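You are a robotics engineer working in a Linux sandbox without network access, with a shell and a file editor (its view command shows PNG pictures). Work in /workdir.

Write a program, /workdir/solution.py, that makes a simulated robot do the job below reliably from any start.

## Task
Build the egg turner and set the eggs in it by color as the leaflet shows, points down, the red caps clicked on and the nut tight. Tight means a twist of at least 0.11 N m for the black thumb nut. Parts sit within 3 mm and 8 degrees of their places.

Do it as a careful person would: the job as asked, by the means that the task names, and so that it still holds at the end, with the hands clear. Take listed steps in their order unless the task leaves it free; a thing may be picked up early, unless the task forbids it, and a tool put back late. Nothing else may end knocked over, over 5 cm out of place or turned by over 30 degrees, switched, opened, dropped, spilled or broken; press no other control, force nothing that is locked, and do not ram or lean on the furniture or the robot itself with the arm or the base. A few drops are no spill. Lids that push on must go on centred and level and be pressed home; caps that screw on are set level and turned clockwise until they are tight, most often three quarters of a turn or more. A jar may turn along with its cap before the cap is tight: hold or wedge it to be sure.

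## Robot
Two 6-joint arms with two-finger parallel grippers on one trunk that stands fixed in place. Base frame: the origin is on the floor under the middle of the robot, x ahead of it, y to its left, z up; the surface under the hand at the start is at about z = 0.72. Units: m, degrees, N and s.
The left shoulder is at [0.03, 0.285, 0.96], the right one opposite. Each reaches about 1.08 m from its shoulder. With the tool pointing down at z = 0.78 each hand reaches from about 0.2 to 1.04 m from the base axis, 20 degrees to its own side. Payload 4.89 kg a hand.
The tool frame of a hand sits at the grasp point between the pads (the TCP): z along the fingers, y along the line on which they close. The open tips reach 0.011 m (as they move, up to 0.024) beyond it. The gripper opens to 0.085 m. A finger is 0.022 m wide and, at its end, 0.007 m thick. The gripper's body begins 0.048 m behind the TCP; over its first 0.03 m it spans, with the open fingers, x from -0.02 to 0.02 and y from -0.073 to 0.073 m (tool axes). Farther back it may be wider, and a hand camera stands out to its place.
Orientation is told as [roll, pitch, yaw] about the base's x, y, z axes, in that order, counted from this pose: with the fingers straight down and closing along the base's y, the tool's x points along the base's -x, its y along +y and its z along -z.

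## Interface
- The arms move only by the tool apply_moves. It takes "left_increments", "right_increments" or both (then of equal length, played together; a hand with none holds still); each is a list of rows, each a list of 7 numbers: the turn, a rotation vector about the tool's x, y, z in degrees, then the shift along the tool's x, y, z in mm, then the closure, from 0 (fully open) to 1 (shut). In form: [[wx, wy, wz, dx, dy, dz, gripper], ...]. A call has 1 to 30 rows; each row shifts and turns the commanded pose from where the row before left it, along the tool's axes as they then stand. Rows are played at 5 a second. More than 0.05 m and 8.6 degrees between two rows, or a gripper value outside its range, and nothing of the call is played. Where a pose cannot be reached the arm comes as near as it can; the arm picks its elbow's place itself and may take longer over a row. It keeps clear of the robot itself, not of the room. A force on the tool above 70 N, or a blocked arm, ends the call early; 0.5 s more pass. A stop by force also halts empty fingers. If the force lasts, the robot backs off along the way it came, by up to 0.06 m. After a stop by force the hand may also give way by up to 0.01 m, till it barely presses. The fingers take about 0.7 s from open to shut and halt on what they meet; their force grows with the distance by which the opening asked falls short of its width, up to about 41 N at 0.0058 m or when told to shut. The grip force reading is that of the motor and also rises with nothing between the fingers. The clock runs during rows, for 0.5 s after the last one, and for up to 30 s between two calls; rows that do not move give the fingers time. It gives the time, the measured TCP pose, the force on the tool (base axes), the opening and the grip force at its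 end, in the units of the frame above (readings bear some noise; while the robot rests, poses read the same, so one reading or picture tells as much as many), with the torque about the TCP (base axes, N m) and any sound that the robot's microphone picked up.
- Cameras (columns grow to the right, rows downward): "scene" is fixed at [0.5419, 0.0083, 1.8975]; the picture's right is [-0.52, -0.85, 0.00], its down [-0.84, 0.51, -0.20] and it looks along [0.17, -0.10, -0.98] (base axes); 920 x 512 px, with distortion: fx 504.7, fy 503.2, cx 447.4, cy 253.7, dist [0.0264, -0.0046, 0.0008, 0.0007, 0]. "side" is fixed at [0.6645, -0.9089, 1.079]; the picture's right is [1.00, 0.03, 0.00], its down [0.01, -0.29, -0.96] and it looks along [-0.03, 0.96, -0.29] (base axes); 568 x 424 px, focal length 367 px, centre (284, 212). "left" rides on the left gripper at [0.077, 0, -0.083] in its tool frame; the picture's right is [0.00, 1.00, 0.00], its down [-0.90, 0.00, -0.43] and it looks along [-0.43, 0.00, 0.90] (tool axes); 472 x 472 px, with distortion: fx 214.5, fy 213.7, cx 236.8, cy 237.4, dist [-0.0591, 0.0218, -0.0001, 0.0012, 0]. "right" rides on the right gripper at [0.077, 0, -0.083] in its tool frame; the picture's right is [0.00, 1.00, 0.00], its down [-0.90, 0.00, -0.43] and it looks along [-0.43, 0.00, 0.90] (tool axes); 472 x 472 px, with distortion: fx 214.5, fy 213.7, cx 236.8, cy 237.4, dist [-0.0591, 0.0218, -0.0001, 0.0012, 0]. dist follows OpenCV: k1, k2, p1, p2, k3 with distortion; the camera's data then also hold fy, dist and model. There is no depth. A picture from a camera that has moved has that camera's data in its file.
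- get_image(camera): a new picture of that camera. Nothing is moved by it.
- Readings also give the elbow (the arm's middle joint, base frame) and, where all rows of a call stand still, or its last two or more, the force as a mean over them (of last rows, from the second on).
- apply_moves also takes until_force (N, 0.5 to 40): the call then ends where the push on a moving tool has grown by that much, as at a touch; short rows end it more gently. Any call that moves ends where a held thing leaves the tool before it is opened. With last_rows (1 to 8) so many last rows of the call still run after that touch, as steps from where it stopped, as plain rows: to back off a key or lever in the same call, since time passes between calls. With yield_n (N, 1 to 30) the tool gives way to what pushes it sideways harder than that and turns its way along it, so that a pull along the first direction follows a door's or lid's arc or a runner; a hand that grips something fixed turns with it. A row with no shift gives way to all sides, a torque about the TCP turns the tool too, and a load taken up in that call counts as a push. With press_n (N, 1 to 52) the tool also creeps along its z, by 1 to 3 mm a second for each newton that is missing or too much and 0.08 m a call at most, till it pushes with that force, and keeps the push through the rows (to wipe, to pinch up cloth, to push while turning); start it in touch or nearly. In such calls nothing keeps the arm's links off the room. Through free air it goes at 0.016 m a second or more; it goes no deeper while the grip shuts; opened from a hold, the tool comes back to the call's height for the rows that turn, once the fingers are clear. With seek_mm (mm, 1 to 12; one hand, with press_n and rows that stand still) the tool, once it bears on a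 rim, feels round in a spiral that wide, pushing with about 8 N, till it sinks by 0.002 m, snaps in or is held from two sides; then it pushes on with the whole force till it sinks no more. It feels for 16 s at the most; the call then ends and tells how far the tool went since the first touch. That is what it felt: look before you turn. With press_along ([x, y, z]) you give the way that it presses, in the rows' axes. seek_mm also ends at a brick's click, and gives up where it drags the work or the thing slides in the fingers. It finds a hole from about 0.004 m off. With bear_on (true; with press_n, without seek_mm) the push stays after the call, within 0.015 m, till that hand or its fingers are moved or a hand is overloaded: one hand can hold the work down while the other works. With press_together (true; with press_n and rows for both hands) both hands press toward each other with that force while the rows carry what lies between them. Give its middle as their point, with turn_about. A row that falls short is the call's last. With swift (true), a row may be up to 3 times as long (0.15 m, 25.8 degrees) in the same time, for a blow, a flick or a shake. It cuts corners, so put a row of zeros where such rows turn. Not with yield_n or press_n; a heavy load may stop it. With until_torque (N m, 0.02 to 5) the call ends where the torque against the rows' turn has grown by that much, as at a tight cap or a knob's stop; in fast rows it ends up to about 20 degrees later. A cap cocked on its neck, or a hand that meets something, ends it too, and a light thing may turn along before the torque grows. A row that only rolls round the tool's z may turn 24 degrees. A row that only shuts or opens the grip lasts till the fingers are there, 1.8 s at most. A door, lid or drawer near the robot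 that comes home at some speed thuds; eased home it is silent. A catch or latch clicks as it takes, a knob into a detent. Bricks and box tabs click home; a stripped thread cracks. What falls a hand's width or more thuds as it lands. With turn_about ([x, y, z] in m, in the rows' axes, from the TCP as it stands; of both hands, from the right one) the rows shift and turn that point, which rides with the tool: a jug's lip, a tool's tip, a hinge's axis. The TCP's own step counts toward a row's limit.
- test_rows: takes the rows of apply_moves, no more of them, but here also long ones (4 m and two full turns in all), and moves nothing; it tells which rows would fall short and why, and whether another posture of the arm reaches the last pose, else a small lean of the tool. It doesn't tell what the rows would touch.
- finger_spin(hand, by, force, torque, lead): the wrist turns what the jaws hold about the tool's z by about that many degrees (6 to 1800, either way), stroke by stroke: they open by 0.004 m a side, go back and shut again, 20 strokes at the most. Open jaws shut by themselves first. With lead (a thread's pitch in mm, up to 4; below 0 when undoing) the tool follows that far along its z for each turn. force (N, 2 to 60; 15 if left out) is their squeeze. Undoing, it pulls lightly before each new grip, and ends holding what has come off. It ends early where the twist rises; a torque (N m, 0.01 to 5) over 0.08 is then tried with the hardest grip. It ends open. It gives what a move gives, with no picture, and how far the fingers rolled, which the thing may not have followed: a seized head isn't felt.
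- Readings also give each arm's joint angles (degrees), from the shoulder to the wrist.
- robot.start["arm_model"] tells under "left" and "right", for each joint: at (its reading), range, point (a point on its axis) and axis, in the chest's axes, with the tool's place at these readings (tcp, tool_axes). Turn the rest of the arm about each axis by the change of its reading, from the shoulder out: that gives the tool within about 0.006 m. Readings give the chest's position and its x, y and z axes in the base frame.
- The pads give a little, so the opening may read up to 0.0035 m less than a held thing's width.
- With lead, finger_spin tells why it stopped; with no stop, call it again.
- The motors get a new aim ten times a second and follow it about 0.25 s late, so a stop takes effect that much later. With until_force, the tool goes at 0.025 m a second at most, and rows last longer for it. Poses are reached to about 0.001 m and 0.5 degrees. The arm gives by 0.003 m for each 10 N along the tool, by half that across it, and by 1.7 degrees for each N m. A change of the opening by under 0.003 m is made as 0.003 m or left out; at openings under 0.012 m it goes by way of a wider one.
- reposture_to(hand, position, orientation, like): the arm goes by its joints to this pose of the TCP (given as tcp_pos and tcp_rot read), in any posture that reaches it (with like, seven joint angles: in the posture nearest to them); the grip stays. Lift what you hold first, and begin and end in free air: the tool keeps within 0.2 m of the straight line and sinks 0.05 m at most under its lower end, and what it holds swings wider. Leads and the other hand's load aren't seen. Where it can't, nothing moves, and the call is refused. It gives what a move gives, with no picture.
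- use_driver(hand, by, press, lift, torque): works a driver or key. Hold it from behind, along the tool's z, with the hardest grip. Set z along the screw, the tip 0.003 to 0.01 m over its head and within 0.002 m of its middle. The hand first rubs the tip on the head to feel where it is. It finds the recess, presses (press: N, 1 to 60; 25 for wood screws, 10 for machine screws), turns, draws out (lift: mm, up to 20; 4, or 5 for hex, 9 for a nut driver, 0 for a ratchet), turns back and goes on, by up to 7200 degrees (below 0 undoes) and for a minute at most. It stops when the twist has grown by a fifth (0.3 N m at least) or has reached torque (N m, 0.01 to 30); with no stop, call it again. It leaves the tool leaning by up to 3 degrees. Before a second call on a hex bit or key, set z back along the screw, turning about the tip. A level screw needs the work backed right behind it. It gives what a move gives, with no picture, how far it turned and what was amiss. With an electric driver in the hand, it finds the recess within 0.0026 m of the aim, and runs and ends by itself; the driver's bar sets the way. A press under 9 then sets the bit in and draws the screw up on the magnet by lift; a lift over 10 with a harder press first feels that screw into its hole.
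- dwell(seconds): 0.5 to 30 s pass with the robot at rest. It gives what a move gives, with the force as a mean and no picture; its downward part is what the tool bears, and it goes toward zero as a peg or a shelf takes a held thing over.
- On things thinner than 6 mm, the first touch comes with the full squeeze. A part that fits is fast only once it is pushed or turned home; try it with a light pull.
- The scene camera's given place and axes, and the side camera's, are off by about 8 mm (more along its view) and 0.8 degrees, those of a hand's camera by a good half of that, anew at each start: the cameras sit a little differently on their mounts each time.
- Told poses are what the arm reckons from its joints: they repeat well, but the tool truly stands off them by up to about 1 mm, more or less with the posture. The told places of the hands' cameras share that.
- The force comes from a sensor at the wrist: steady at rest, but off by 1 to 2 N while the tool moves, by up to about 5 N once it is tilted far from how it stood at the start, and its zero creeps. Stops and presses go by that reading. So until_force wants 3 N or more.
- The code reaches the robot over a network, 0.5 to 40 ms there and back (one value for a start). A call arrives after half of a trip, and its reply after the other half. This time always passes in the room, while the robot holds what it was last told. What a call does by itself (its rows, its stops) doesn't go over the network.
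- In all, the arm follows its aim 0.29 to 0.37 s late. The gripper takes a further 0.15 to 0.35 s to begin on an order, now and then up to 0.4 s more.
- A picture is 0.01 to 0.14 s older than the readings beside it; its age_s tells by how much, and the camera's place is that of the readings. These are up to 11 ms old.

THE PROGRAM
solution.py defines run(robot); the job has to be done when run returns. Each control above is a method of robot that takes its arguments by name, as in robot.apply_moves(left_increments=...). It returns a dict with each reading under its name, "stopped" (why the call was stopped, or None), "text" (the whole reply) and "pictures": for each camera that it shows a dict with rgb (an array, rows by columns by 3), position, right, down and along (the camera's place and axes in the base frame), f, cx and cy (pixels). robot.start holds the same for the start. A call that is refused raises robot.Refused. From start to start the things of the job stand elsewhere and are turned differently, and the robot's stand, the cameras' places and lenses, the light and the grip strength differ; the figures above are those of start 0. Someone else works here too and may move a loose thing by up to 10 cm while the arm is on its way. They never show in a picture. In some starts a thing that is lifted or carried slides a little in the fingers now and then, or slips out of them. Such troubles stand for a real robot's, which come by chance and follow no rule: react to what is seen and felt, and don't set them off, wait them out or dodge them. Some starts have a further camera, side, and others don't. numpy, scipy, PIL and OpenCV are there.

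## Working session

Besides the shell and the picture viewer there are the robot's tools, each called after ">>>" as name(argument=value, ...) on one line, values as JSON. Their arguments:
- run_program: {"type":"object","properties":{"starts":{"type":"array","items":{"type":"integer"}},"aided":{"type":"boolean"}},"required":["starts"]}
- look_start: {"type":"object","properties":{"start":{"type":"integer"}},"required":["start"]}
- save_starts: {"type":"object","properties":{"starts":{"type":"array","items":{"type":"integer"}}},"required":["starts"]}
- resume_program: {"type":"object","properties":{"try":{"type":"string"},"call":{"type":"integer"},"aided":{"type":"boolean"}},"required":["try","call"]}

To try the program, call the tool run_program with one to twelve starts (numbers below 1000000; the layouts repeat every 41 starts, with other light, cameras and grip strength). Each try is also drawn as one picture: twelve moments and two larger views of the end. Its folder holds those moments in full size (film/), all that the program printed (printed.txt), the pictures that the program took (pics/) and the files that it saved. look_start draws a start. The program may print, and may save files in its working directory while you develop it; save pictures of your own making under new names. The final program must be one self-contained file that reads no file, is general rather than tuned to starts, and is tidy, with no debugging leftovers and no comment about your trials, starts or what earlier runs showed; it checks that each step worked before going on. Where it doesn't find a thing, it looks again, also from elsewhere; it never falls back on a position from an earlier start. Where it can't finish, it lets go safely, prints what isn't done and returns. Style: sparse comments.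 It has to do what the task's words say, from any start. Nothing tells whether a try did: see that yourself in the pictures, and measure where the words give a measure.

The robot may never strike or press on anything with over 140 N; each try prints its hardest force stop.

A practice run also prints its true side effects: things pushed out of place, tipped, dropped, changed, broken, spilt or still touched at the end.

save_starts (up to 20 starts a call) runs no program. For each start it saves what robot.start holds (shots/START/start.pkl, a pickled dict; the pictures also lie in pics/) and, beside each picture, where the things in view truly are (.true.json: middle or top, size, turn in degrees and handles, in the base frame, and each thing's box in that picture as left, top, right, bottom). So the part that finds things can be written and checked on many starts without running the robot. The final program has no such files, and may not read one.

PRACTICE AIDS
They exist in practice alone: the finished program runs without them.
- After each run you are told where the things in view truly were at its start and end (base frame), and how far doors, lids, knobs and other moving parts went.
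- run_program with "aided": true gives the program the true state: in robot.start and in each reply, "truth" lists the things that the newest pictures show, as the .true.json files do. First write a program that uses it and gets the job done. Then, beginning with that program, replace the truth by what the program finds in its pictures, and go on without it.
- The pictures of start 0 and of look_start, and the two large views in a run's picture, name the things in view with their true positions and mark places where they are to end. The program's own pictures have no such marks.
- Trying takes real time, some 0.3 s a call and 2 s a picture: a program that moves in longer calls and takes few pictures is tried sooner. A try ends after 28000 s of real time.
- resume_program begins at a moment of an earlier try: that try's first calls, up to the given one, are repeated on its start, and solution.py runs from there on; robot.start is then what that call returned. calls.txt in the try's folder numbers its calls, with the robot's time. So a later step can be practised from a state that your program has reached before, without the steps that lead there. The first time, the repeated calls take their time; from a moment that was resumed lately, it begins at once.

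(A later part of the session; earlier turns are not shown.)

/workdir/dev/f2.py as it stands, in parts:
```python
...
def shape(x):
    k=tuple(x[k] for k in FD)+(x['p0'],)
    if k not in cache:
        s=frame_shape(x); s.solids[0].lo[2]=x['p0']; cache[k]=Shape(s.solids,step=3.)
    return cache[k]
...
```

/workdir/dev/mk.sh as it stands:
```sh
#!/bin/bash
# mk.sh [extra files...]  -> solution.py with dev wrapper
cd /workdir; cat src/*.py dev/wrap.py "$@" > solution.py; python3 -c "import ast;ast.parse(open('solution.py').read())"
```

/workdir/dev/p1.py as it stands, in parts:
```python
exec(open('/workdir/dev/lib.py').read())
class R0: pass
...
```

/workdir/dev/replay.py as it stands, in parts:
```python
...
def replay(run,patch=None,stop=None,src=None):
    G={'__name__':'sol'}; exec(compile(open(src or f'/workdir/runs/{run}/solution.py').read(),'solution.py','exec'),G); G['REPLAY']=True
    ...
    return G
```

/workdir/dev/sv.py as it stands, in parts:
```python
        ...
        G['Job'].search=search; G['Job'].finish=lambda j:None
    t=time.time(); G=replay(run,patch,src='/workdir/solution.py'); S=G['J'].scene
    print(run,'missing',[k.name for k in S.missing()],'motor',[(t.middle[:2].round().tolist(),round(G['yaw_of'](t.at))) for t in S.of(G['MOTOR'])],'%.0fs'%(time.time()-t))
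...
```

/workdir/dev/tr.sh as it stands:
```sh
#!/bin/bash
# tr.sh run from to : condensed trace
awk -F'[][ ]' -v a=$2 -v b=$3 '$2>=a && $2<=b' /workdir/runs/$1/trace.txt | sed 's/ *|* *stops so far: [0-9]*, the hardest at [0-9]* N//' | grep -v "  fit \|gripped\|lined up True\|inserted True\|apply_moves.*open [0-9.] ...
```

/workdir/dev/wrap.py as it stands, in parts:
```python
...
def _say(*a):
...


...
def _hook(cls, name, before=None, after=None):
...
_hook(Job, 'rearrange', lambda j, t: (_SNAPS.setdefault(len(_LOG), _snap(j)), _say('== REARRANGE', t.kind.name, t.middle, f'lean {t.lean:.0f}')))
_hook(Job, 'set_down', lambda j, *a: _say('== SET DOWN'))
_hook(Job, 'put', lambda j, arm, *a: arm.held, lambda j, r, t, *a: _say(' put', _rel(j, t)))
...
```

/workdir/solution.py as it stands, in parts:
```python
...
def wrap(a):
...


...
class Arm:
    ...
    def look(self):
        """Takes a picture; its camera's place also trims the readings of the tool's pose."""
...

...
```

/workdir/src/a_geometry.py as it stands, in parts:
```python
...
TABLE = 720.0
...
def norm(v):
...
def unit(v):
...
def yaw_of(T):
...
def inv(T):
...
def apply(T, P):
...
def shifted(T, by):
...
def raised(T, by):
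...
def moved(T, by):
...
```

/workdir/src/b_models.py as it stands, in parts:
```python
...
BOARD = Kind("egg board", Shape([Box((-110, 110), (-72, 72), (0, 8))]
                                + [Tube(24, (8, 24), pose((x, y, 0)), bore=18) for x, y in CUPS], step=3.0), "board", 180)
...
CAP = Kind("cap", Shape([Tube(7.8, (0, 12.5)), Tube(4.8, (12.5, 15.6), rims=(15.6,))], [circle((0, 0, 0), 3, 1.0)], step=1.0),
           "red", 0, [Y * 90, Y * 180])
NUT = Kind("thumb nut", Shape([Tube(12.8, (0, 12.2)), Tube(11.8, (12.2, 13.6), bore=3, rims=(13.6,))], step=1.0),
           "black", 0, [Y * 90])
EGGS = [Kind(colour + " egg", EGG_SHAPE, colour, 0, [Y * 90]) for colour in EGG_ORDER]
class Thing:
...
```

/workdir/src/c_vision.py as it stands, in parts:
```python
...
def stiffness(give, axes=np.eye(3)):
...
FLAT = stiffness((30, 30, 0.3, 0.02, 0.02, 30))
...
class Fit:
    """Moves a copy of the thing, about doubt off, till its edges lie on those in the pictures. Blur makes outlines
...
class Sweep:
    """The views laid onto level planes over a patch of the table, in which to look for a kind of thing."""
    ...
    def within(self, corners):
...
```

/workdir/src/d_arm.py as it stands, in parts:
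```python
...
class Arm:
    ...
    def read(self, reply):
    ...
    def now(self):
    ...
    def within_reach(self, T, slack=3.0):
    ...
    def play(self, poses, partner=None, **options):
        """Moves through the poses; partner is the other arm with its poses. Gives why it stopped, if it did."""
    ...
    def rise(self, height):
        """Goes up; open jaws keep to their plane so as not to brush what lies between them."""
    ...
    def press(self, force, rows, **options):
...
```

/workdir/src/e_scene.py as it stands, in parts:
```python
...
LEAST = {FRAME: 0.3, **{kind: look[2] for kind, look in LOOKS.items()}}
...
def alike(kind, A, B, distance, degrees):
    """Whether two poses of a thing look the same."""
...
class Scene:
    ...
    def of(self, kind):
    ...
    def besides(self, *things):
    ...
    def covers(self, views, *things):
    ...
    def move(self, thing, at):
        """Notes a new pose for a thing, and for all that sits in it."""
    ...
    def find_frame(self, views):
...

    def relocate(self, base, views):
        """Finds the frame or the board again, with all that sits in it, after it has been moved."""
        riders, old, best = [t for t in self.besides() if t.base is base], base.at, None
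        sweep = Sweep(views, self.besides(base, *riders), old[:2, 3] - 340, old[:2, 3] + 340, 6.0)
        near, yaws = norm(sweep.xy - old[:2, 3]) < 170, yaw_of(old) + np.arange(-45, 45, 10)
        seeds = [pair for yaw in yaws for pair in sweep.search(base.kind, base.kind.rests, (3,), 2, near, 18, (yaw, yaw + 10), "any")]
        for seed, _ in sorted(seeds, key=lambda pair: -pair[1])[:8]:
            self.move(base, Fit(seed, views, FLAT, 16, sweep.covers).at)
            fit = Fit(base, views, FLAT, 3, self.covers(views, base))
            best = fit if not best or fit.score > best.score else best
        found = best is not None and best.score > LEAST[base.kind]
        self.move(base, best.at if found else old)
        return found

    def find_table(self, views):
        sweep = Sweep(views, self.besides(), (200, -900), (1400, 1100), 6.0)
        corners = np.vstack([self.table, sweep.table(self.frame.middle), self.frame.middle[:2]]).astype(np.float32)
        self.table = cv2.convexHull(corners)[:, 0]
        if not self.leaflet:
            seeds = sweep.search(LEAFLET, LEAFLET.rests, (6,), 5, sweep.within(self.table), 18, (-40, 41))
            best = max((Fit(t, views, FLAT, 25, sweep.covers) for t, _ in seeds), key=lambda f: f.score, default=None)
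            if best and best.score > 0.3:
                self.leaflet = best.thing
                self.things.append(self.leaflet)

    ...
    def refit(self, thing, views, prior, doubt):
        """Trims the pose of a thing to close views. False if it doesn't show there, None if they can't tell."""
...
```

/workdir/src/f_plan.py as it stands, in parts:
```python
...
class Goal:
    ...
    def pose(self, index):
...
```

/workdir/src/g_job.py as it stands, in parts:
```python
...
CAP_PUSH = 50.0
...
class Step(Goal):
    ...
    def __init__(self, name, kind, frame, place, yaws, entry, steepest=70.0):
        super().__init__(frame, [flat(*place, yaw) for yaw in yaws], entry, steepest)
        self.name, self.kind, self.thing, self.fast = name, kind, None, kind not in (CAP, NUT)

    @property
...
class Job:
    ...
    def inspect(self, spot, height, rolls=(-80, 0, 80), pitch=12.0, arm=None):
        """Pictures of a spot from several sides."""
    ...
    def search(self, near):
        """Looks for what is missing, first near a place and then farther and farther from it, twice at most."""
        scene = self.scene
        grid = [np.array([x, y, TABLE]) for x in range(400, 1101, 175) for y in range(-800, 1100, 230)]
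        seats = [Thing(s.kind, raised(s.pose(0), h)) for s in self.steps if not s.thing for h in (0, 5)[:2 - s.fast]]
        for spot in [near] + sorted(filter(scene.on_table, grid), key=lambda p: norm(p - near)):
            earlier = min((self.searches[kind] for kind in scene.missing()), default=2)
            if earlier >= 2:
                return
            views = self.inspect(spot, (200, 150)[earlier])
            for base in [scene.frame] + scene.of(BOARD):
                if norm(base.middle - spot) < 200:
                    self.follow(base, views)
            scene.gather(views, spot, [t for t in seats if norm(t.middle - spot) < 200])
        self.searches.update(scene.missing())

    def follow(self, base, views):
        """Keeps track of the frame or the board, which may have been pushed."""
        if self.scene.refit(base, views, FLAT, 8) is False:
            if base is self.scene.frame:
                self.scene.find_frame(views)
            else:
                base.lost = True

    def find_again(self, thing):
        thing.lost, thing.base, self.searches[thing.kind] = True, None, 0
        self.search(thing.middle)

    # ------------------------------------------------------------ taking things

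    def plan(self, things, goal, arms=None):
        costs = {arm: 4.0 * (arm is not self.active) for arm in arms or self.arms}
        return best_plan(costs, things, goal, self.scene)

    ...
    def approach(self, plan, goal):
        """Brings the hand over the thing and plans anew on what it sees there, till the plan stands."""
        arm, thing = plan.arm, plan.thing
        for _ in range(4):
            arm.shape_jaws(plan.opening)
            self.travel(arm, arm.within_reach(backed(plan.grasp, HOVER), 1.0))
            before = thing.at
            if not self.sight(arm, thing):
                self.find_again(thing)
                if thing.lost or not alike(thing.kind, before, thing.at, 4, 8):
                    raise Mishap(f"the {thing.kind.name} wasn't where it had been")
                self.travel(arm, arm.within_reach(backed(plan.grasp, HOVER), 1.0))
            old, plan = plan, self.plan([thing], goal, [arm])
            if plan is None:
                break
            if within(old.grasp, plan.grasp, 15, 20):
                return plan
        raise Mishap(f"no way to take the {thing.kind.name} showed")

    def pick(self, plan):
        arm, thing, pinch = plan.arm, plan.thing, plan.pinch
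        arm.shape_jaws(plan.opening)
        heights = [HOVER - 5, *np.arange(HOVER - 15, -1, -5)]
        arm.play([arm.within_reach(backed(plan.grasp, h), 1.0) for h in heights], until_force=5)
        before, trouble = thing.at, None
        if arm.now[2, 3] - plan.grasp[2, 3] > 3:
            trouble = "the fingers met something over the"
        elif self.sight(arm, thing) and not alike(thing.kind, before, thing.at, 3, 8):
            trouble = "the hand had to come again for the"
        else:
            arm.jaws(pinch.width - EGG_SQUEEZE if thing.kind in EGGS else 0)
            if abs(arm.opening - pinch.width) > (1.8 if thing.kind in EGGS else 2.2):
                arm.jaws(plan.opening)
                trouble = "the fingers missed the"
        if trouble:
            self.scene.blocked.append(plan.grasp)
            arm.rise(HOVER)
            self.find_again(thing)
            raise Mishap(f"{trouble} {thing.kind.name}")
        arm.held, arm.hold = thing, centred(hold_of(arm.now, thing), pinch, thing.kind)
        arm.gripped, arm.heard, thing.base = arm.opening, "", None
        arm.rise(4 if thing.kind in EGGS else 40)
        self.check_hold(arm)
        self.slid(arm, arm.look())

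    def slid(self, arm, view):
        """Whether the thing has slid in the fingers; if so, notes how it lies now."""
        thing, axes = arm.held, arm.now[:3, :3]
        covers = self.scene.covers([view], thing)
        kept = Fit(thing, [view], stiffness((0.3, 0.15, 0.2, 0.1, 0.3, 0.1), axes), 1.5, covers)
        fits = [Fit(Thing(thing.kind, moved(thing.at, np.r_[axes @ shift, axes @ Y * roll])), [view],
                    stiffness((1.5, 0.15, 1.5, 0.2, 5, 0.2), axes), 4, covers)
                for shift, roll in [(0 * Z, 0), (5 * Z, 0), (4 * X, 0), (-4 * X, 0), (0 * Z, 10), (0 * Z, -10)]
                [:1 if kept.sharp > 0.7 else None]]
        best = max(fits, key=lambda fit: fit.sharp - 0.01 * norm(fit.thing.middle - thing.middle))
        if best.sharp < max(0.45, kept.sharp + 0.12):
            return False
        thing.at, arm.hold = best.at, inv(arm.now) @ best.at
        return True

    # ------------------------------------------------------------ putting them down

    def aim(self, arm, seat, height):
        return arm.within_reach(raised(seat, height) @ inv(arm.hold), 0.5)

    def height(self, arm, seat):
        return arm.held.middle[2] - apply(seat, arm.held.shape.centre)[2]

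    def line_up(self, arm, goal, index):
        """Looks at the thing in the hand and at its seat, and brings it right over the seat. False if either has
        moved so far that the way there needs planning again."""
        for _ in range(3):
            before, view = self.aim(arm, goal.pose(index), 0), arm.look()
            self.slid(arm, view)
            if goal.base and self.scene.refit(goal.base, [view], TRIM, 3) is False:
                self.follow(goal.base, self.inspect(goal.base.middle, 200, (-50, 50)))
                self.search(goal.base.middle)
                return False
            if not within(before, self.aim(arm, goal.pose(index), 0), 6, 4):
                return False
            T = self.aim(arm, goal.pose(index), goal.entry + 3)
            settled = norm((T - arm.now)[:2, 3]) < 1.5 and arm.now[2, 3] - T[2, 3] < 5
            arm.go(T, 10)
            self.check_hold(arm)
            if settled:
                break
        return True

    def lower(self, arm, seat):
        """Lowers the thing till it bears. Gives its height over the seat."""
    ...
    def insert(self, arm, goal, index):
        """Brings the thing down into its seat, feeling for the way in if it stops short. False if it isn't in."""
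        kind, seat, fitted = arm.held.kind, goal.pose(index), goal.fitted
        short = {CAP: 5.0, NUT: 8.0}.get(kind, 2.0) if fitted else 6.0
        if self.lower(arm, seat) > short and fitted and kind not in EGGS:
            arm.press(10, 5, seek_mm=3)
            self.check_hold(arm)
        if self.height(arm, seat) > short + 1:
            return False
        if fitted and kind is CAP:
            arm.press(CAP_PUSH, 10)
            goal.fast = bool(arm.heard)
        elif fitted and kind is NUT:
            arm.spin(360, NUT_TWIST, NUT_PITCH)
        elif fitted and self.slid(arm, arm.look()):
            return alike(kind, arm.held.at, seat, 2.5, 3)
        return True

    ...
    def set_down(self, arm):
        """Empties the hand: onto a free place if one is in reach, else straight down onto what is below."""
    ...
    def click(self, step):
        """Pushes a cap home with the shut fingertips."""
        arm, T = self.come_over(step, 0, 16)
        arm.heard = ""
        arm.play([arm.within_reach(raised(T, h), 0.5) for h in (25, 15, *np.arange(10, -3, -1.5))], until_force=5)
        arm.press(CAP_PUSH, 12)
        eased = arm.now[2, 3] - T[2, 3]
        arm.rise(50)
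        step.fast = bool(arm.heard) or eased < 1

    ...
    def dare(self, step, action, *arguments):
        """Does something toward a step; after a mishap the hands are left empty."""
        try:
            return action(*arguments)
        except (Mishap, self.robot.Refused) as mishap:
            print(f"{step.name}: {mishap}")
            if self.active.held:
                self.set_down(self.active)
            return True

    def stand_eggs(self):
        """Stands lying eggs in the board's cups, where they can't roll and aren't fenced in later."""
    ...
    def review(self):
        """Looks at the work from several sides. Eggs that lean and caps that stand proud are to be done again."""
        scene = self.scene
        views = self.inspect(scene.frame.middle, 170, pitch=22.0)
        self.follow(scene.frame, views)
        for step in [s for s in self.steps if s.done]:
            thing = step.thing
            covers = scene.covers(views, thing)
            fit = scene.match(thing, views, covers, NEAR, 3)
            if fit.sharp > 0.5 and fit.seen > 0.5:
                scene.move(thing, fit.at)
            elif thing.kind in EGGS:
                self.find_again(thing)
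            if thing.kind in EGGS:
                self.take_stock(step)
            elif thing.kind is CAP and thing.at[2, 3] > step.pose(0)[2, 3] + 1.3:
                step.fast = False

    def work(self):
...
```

View /tmp/a.png

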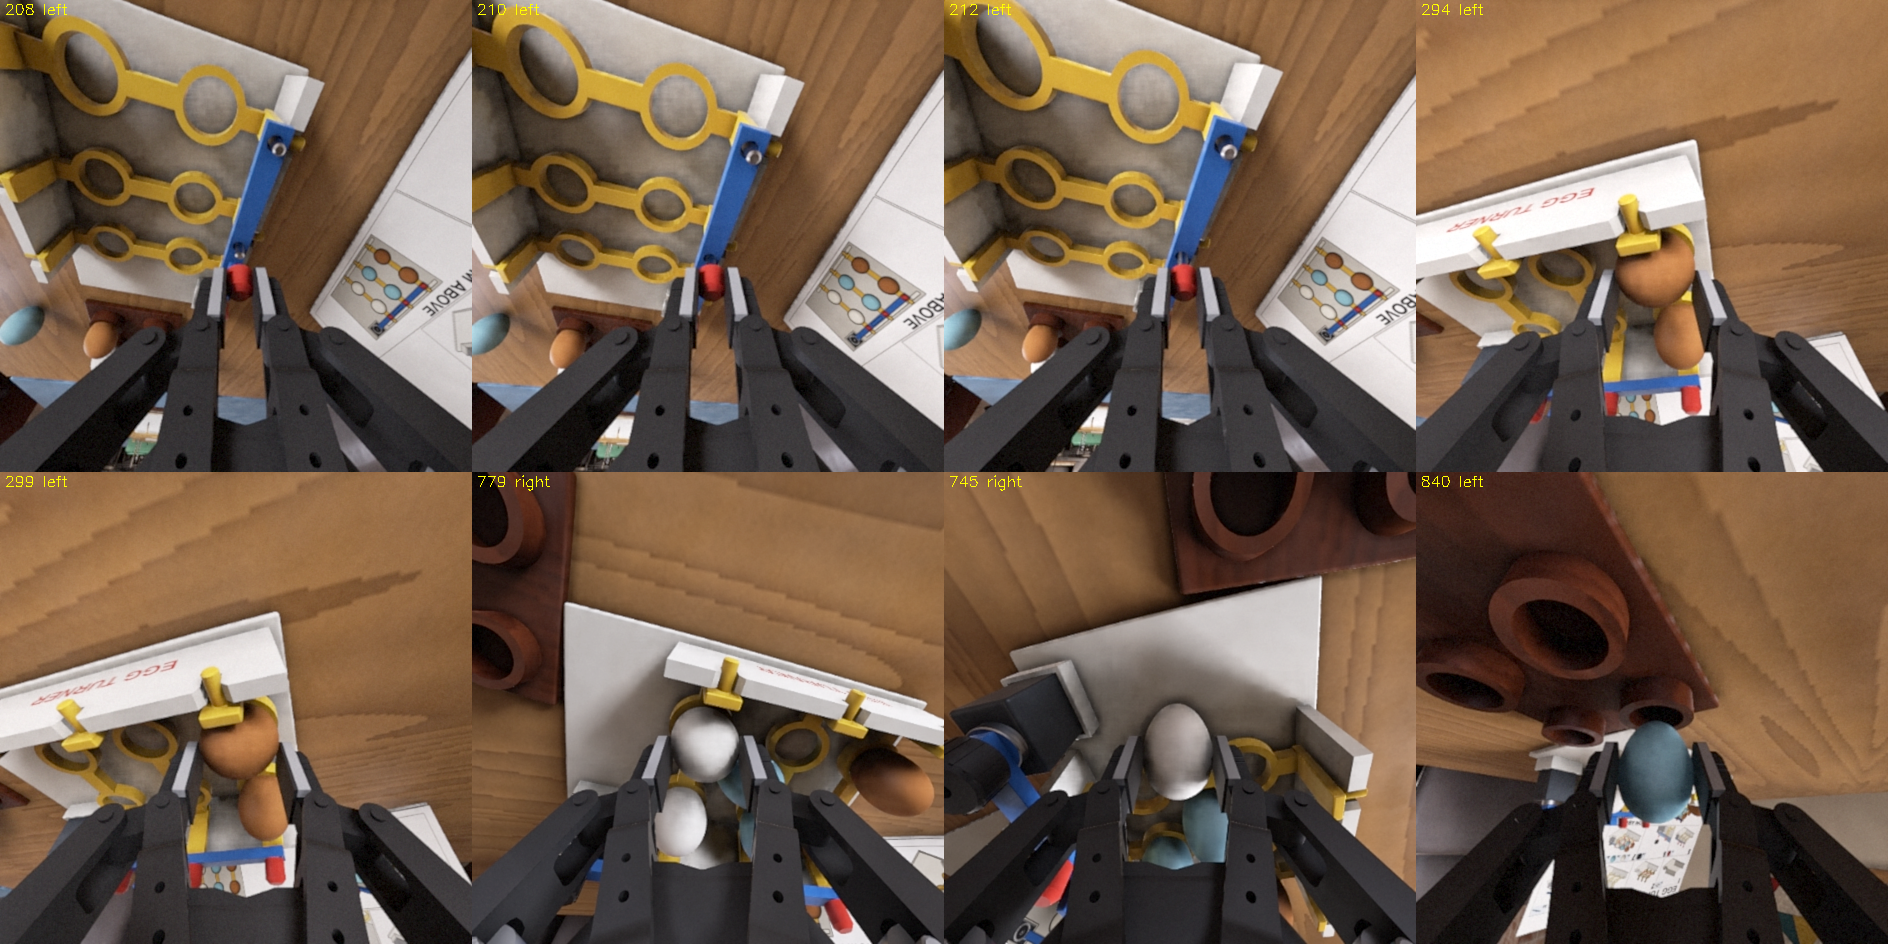

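```bash
cd /workdir && cat > /tmp/e1.py <<'EOF'
import sys; sys.path.insert(0,'/workdir/dev'); from ed import sub
s=open('/workdir/src/g_job.py').read()
old=s[s.index("        fits = [Fit(Thing(thing.kind, moved(thing.at, np.r_[axes @ shift"):s.index("        thing.at, arm.hold = best.at, inv(arm.now) @ best.at")]
sub('src/g_job.py',(old,'''        slides = [(0, 0, 0), (0, 5, 0), (0, 10, 0), (0, 16, 0), (4, 0, 0), (-4, 0, 0), (0, 0, 10), (0, 0, -10)]
        fits = [Fit(Thing(thing.kind, moved(thing.at, np.r_[axes @ (x, 0, z), axes @ Y * roll])), [view],
                    stiffness((1.5, 0.15, 1.5, 0.2, 5, 0.2), axes), 4, covers)
                for x, z, roll in slides[:1 if kept.sharp > 0.7 else None]]
        best = max(fits, key=lambda fit: fit.sharp - 0.01 * norm(fit.thing.middle - thing.middle))
        across = norm(np.cross(best.thing.middle - thing.middle, unit(thing.middle - view.eye)))
        if best.sharp < max(0.45, kept.sharp + 0.12) or (across < 0.7 and within(best.at, thing.at, np.inf, 2.5)):
            return False
'''),
('''    def follow(self, base, views):
        """Keeps track of the frame or the board, which may have been pushed."""
        if self.scene.refit(base, views, FLAT, 8) is False:
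            if base is self.scene.frame:
                self.scene.find_frame(views)
            else:
                base.lost = True
''','''    def take_bearings(self):
        """Finds out where the frame and the board stand now; either may have been pushed."""
        self.active.rise(max(0.0, TABLE + 170 - self.active.now[2, 3]))
        for base in [self.scene.frame] + self.scene.of(BOARD):
            if not any(self.scene.follow(base, self.inspect(base.middle, height, (-50, 50))) for height in (200, 300)):
                base.lost = base.kind is BOARD
'''),
("""                if norm(base.middle - spot) < 200:
                    self.follow(base, views)
""","""                if norm(base.middle - spot) < 250:
                    scene.follow(base, views)
"""),
("""                self.follow(goal.base, self.inspect(goal.base.middle, 200, (-50, 50)))
                self.search(goal.base.middle)
""","""                self.take_bearings()
                self.search(goal.base.middle)
"""),
("""                self.set_down(self.active)
            return True
""","""                self.set_down(self.active)
                self.take_bearings()
            return True
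"""),
("""        self.follow(scene.frame, views)
        for step in [s for s in self.steps if s.done]:
""","""        scene.follow(scene.frame, views)
        for step in [s for s in self.steps if s.done and not s.kind.period]:
"""),
("""            elif thing.kind is CAP and thing.at[2, 3] > step.pose(0)[2, 3] + 1.3:
                step.fast = False
""","""            elif thing.kind is CAP and not step.checked and (popped or thing.at[2, 3] > step.pose(0)[2, 3] + 0.5):
                step.fast, step.checked = False, True
"""),
("""        scene = self.scene
        views = self.inspect(scene.frame.middle, 170, pitch=22.0)
""","""        scene, popped = self.scene, any("pop" in arm.heard for arm in self.arms)
        views = self.inspect(scene.frame.middle, 170, pitch=22.0)
"""),
("""        self.name, self.kind, self.thing, self.fast = name, kind, None, kind not in (CAP, NUT)
""","""        self.name, self.kind, self.thing = name, kind, None
        self.fast, self.checked = kind not in (CAP, NUT), False
"""),
("""            arm.press(CAP_PUSH, 10)
            goal.fast = bool(arm.heard)
""","""            arm.press(CAP_PUSH, 10)
            goal.fast = "snap" in arm.heard[earlier:]
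"""),
("""        short = {CAP: 5.0, NUT: 8.0}.get(kind, 2.0) if fitted else 6.0
""","""        short, earlier = {CAP: 5.0, NUT: 8.0}.get(kind, 2.0) if fitted else 6.0, len(arm.heard)
"""),
("""        arm.gripped, arm.heard, thing.base = arm.opening, "", None
""","""        arm.gripped, thing.base = arm.opening, None
"""),
("""        arm.heard = ""
        arm.play([arm.within_reach(raised(T, h), 0.5) for h in (25, 15,""","""        earlier = len(arm.heard)
        arm.play([arm.within_reach(raised(T, h), 0.5) for h in (25, 15,"""),
("step.fast = bool(arm.heard) or eased < 1",'step.fast = "snap" in arm.heard[earlier:] or eased < 1'),
("""            old, plan = plan, self.plan([thing], goal, [arm])
            if plan is None:
                break
""","""            old, plan = plan, self.plan([thing], goal, [arm])
            if plan is None and alike(thing.kind, before, thing.at, 2, 7):
                old.grasp = shifted(old.grasp, (thing.middle - apply(before, thing.shape.centre)) * (1, 1, 0))
                return old
            if plan is None:
                break
"""))
s=open('/workdir/src/e_scene.py').read()
old=s[s.index("    def relocate(self"):s.index("    def find_table(self")]
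sub('src/e_scene.py',(old,'''    def follow(self, base, views):
        """Finds the frame or the board again, with all that sits in it, in case it has been moved."""
        old, best = base.at, Fit(base, views, FLAT, 8, self.covers(views, base))
        if best.sharp < 0.7:
            others = [t for t in self.besides(base) if t.base is not base]
            sweep = Sweep(views, others, old[:2, 3] - 340, old[:2, 3] + 340, 6.0)
            near = norm(sweep.xy - old[:2, 3]) < 170
            seeds = [pair for yaw in yaw_of(old) + np.arange(-45, 45, 10)
                     for pair in sweep.search(base.kind, base.kind.rests, (3,), 2, near, 18, (yaw, yaw + 10), "any")]
            for seed, _ in sorted(seeds, key=lambda pair: -pair[1])[:8]:
                self.move(base, Fit(seed, views, FLAT, 16, sweep.covers).at)
                best = max(best, Fit(base, views, FLAT, 3, self.covers(views, base)), key=lambda fit: fit.score)
        found = best.score > LEAST[base.kind] and best.seen > 0.4
        self.move(base, best.at if found else old)
        return found

'''))
EOF
python3 /tmp/e1.py; grep -n "heard" runs/012_start*/trace.txt | grep -o "heard: [a-z, ]*" | sort | uniq -c; grep -h "  cap [123] True" runs/012*/trace.txt runs/009*/trace.txt runs/010*/trace.txt| awk '{print $(NF-3)}' | tr '\n' ' '; echo; grep -h "  cap [123] True" runs/012*/trace.txt | cut -c1-90 | head -20
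cat > /tmp/d4.py <<'EOF'
import sys; sys.path.insert(0,'/workdir/dev'); from replay import *
import textwrap
src=open('/workdir/src/g_job.py').read(); src=textwrap.dedent(src[src.index("    def slid("):src.index("    # ------------------------------------------------------------ putting")]).replace('def slid','def slid2')
def patch(G):
    exec(src,G); old=G['Job'].slid; np.set_printoptions(precision=2,suppress=True)
    def slid(j,arm,v):
        at,hold=arm.held.at,arm.hold; r2=G['slid2'](j,arm,v); d2=arm.now[:3,:3].T@(arm.held.at-at)[:3,3]; arm.held.at,arm.hold=at,hold
        r=old(j,arm,v)
        if r or r2: print(G['FAKE'].k,arm.held.kind.name,'old',r,arm.now[:3,:3].T@(arm.held.at-at)[:3,3],'new',r2,d2,flush=True)
        return r
    G['Job'].slid=slid
replay(sys.argv[1],patch,int(sys.argv[2]))
EOF
timeout 550 python3 /tmp/d4.py 016_start26 332 > /tmp/o1.txt 2>&1 & timeout 550 python3 /tmp/d4.py 016_start33 455 > /tmp/o2.txt 2>&1; wait; grep -h "old" /tmp/o1.txt /tmp/o2.txt; tail -3 /tmp/o1.txt
```

```text
      1 heard: crash 
     18 heard: snap
      1 heard: thud 
lean 73.78] 73.26] 73.29] 73.51] 73.21] ] ] lean 73.78] 73.33] 73.34] 73.74] lean lean 73.92] ] 73.65] ] 73.69] 73.74] lean 73.73] lean lean 73.25] lean 
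[347 723.0]    cap 1 True cap [ 74.72 -34.32  73.6 ] lean [ 0.03 -0.66]
[347 723.0]    cap 2 True cap [74.16 34.55 73.78] lean [-0.81  0.27]
[347 723.0]    cap 3 True cap [ 73.93 105.18  73.26] lean [0.62 0.32]
[370 758.1]    cap 1 True cap [ 74.35 -34.32  73.29] lean [0.29 1.27]
[370 758.1]    cap 2 True cap [74.15 34.61 73.51] lean [-0.51  1.46]
[370 758.1]    cap 3 True cap [ 73.3  105.02  73.21] lean [0.59 1.14]
[403 790.5]    cap 1 True cap [ 74.86 -34.76  74.  ] lean [0.17 0.12]
[403 790.5]    cap 2 True cap [75.21 34.61 73.8 ] lean [-0.22  0.77]
[403 790.5]    cap 3 True cap [ 74.94 105.17  73.96] lean [ 0.56 -0.22]
[333 721.4]    cap 1 True cap [ 74.38 -35.07  73.78] lean [-0.68  0.58]
[333 721.4]    cap 2 True cap [74.4  34.8  73.33] lean [-0.69  0.25]
[333 721.4]    cap 3 True cap [ 74.58 104.9   73.34] lean [-0.52 -0.33]
[429 892.4]    cap 1 True cap [ 74.64 -34.62  73.74] lean [0.73 1.01]
[429 892.4]    cap 2 True cap [74.46 34.95 73.65] lean [-0.09  1.9 ]
[429 892.4]    cap 3 True cap [ 74.47 105.19  73.78] lean [-0.11 -0.2 ]
[2658 5229.7]    cap 1 True cap [ 74.68 -34.75  73.92] lean [0.3  0.26]
[2658 5229.7]    cap 2 True cap [74.97 35.58 73.9 ] lean [1.43 0.45]
[2658 5229.7]    cap 3 True cap [ 74.1  104.94  73.65] lean [0.69 0.53]
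[306 642.7]    cap 1 True cap [ 74.34 -34.72  73.7 ] lean [0.31 0.67]
[306 642.7]    cap 2 True cap [74.07 34.33 73.69] lean [0.53 1.15]
210 cap old True [ 2.36  0.   -2.01] new False [0. 0. 0.]
321 brown egg old False [0. 0. 0.] new True [ 1.45  0.03 17.18]
326 brown egg old False [0. 0. 0.] new True [ 1.32  0.02 16.93]
331 brown egg old True [ 3.62 -0.03  6.88] new True [ 0.8   0.02 15.99]
29 cradle old True [-0.01  0.07  6.06] new True [-0.01  0.07  6.06]
73 cradle old True [-0.56  0.03 -0.55] new True [-0.56  0.03 -0.55]
219 brown egg old True [0.3  0.   1.35] new True [0.3  0.   1.35]
260 brown egg old True [ 1.02 -0.05  0.62] new True [ 1.02 -0.05  0.62]
326 brown egg old False [0. 0. 0.] new True [ 1.32  0.02 16.93]
331 brown egg old True [ 3.62 -0.03  6.88] new True [ 0.8   0.02 15.99]
setting down the brown egg: the brown egg didn't go in
```

```bash
cd /workdir && cat > /tmp/d4.py <<'EOF'
import sys; sys.path.insert(0,'/workdir/dev'); from replay import *
import textwrap
src=open('/workdir/src/g_job.py').read(); src=textwrap.dedent(src[src.index("    def slid("):src.index("    # ------------------------------------------------------------ putting")]).replace('def slid','def slid2')
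src=src.replace("    across =","    K.setdefault(thing.kind.name,[]).append(round(float(kept.sharp),2))\n    if kept.sharp<0.4 and thing.kind in EGGS: print(FAKE.k,round(kept.sharp,2),[(round(float(f.sharp),2),round(float(f.seen),2),(axes.T@(f.thing.middle-thing.middle)).round()[::2].tolist()) for f in fits])\n    across =")
def patch(G):
    exec(src,G); old=G['Job'].slid; np.set_printoptions(precision=2,suppress=True); G['K']={}
    def slid(j,arm,v):
        at,hold=arm.held.at,arm.hold; r2=G['slid2'](j,arm,v); arm.held.at,arm.hold=at,hold
        return old(j,arm,v)
    G['Job'].slid=slid
G=replay(sys.argv[1],patch,int(sys.argv[2])); print(G['K'])
EOF
timeout 550 python3 /tmp/d4.py 016_start26 303 > /tmp/o1.txt 2>&1 & timeout 550 python3 /tmp/d4.py 012_start47 455 > /tmp/o2.txt 2>&1; wait; grep -hv "egg:\|bar:" /tmp/o1.txt /tmp/o2.txt
```

```text
294 0.31 [(0.41, 0.82, [-1.0, -0.0]), (0.31, 0.71, [0.0, 5.0]), (0.32, 0.68, [-0.0, 10.0]), (0.4, 0.65, [0.0, 16.0]), (0.3, 0.75, [4.0, -0.0]), (0.39, 0.86, [-3.0, 1.0]), (0.41, 0.75, [-0.0, -0.0]), (0.36, 0.82, [-0.0, 0.0])]
299 0.36 [(0.37, 0.74, [0.0, 0.0]), (0.29, 0.71, [0.0, 5.0]), (0.23, 0.68, [-1.0, 9.0]), (0.4, 0.67, [0.0, 16.0]), (0.31, 0.74, [4.0, -0.0]), (0.31, 0.89, [-4.0, -0.0]), (0.34, 0.75, [-0.0, 0.0]), (0.36, 0.75, [1.0, -0.0])]
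{'brown egg': [0.72, 0.89, 0.79, 0.85, 0.81, 0.87, 0.87, 0.31, 0.36], 'cradle': [0.78, 0.79, 0.78, 0.8, 0.75, 0.77, 0.78, 0.8, 0.81, 0.76, 0.78, 0.78], 'motor': [0.8, 0.78, 0.71, 0.64], 'link bar': [0.93, 0.96, 0.84, 0.86, 0.87], 'cap': [0.85, 0.79, 0.73, 0.83, 0.72, 0.68, 0.84, 0.8, 0.84, 0.79], 'thumb nut': [0.88, 0.84, 0.8]}
thumb nut: the hand had to come again for the thumb nut
thumb nut: the hand had to come again for the thumb nut
thumb nut: the hand had to come again for the thumb nut
thumb nut: the hand had to come again for the thumb nut
thumb nut: the hand had to come again for the thumb nut
the egg turner is built and loaded
{'brown egg': [0.78, 0.82, 0.8, 0.72, 0.72, 0.76, 0.7, 0.67, 0.71, 0.69, 0.72], 'cradle': [0.79, 0.77, 0.8, 0.8, 0.81, 0.8, 0.8, 0.81, 0.79, 0.81, 0.81, 0.78, 0.78, 0.77, 0.78], 'motor': [0.83, 0.78, 0.79, 0.55], 'link bar': [0.95, 0.89, 0.91, 0.9], 'cap': [0.88, 0.82, 0.75, 0.84, 0.76, 0.72, 0.89, 0.8, 0.82], 'thumb nut': [0.87, 0.8, 0.8], 'white egg': [0.89, 0.86, 0.86, 0.83, 0.85, 0.67, 0.65, 0.58], 'blue egg': [0.79, 0.86, 0.86, 0.85, 0.88, 0.84, 0.84, 0.78]}
```

```bash
cd /workdir && cat > /tmp/e1.py <<'EOF'
import sys; sys.path.insert(0,'/workdir/dev'); from ed import sub
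sub('src/g_job.py',("""        if self.lower(arm, seat) > short and fitted and kind not in EGGS:
            arm.press""","""        if self.lower(arm, seat) > short and fitted and kind not in EGGS:
            arm.press"""),
("""        if self.height(arm, seat) > short + 1:
            return False
""","""        if self.height(arm, seat) > short + 1:
            return kind in EGGS
"""),
("""        elif fitted and self.slid(arm, arm.look()):""","""        elif fitted and kind not in EGGS and self.slid(arm, arm.look()):"""),
('''feeling for the way in if it stops short. False if it isn't in."""''','''feeling for the way in if it stops short. False if it isn't in;
        an egg is left wherever it comes to bear."""'''))
sub('dev/wrap.py',("_hook(Job, 'set_down',","_hook(Job, 'take_bearings', after=lambda j, r, x: _say('== BEARINGS', j.scene.frame.at[:2, 3], yaw_of(j.scene.frame.at)))\n_hook(Job, 'set_down',"))
EOF
python3 /tmp/e1.py; dev/mk.sh; timeout 500 python3 - <<'EOF'
import sys; sys.path.insert(0,'/workdir/dev'); from replay import *
G=replay('012_start45',src='/workdir/solution.py'); print('\n'.join(G['_TRACE'][-4:]))
EOF
```

```text
diverged at 33 get_image apply_moves
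diverged at 35 get_image apply_moves
[27 65.2]    apply_moves {'until_force': 5} z 751.6 F [-2.1, -0.7, -1.3] open 0.0592 
[28 69.2]    fit blue egg score 0.71 sharp 0.86 seen 1.00 moved [ 0.06 -0.08 -0.11] [ 1.28  0.2  -0.57]
[31 72.1]  gripped 42.7 force 9.3
[33 75.6]    apply_moves {'until_force': 4} z 793.0 F [2.2, 1.0, 1.3] open 0.0427 
```

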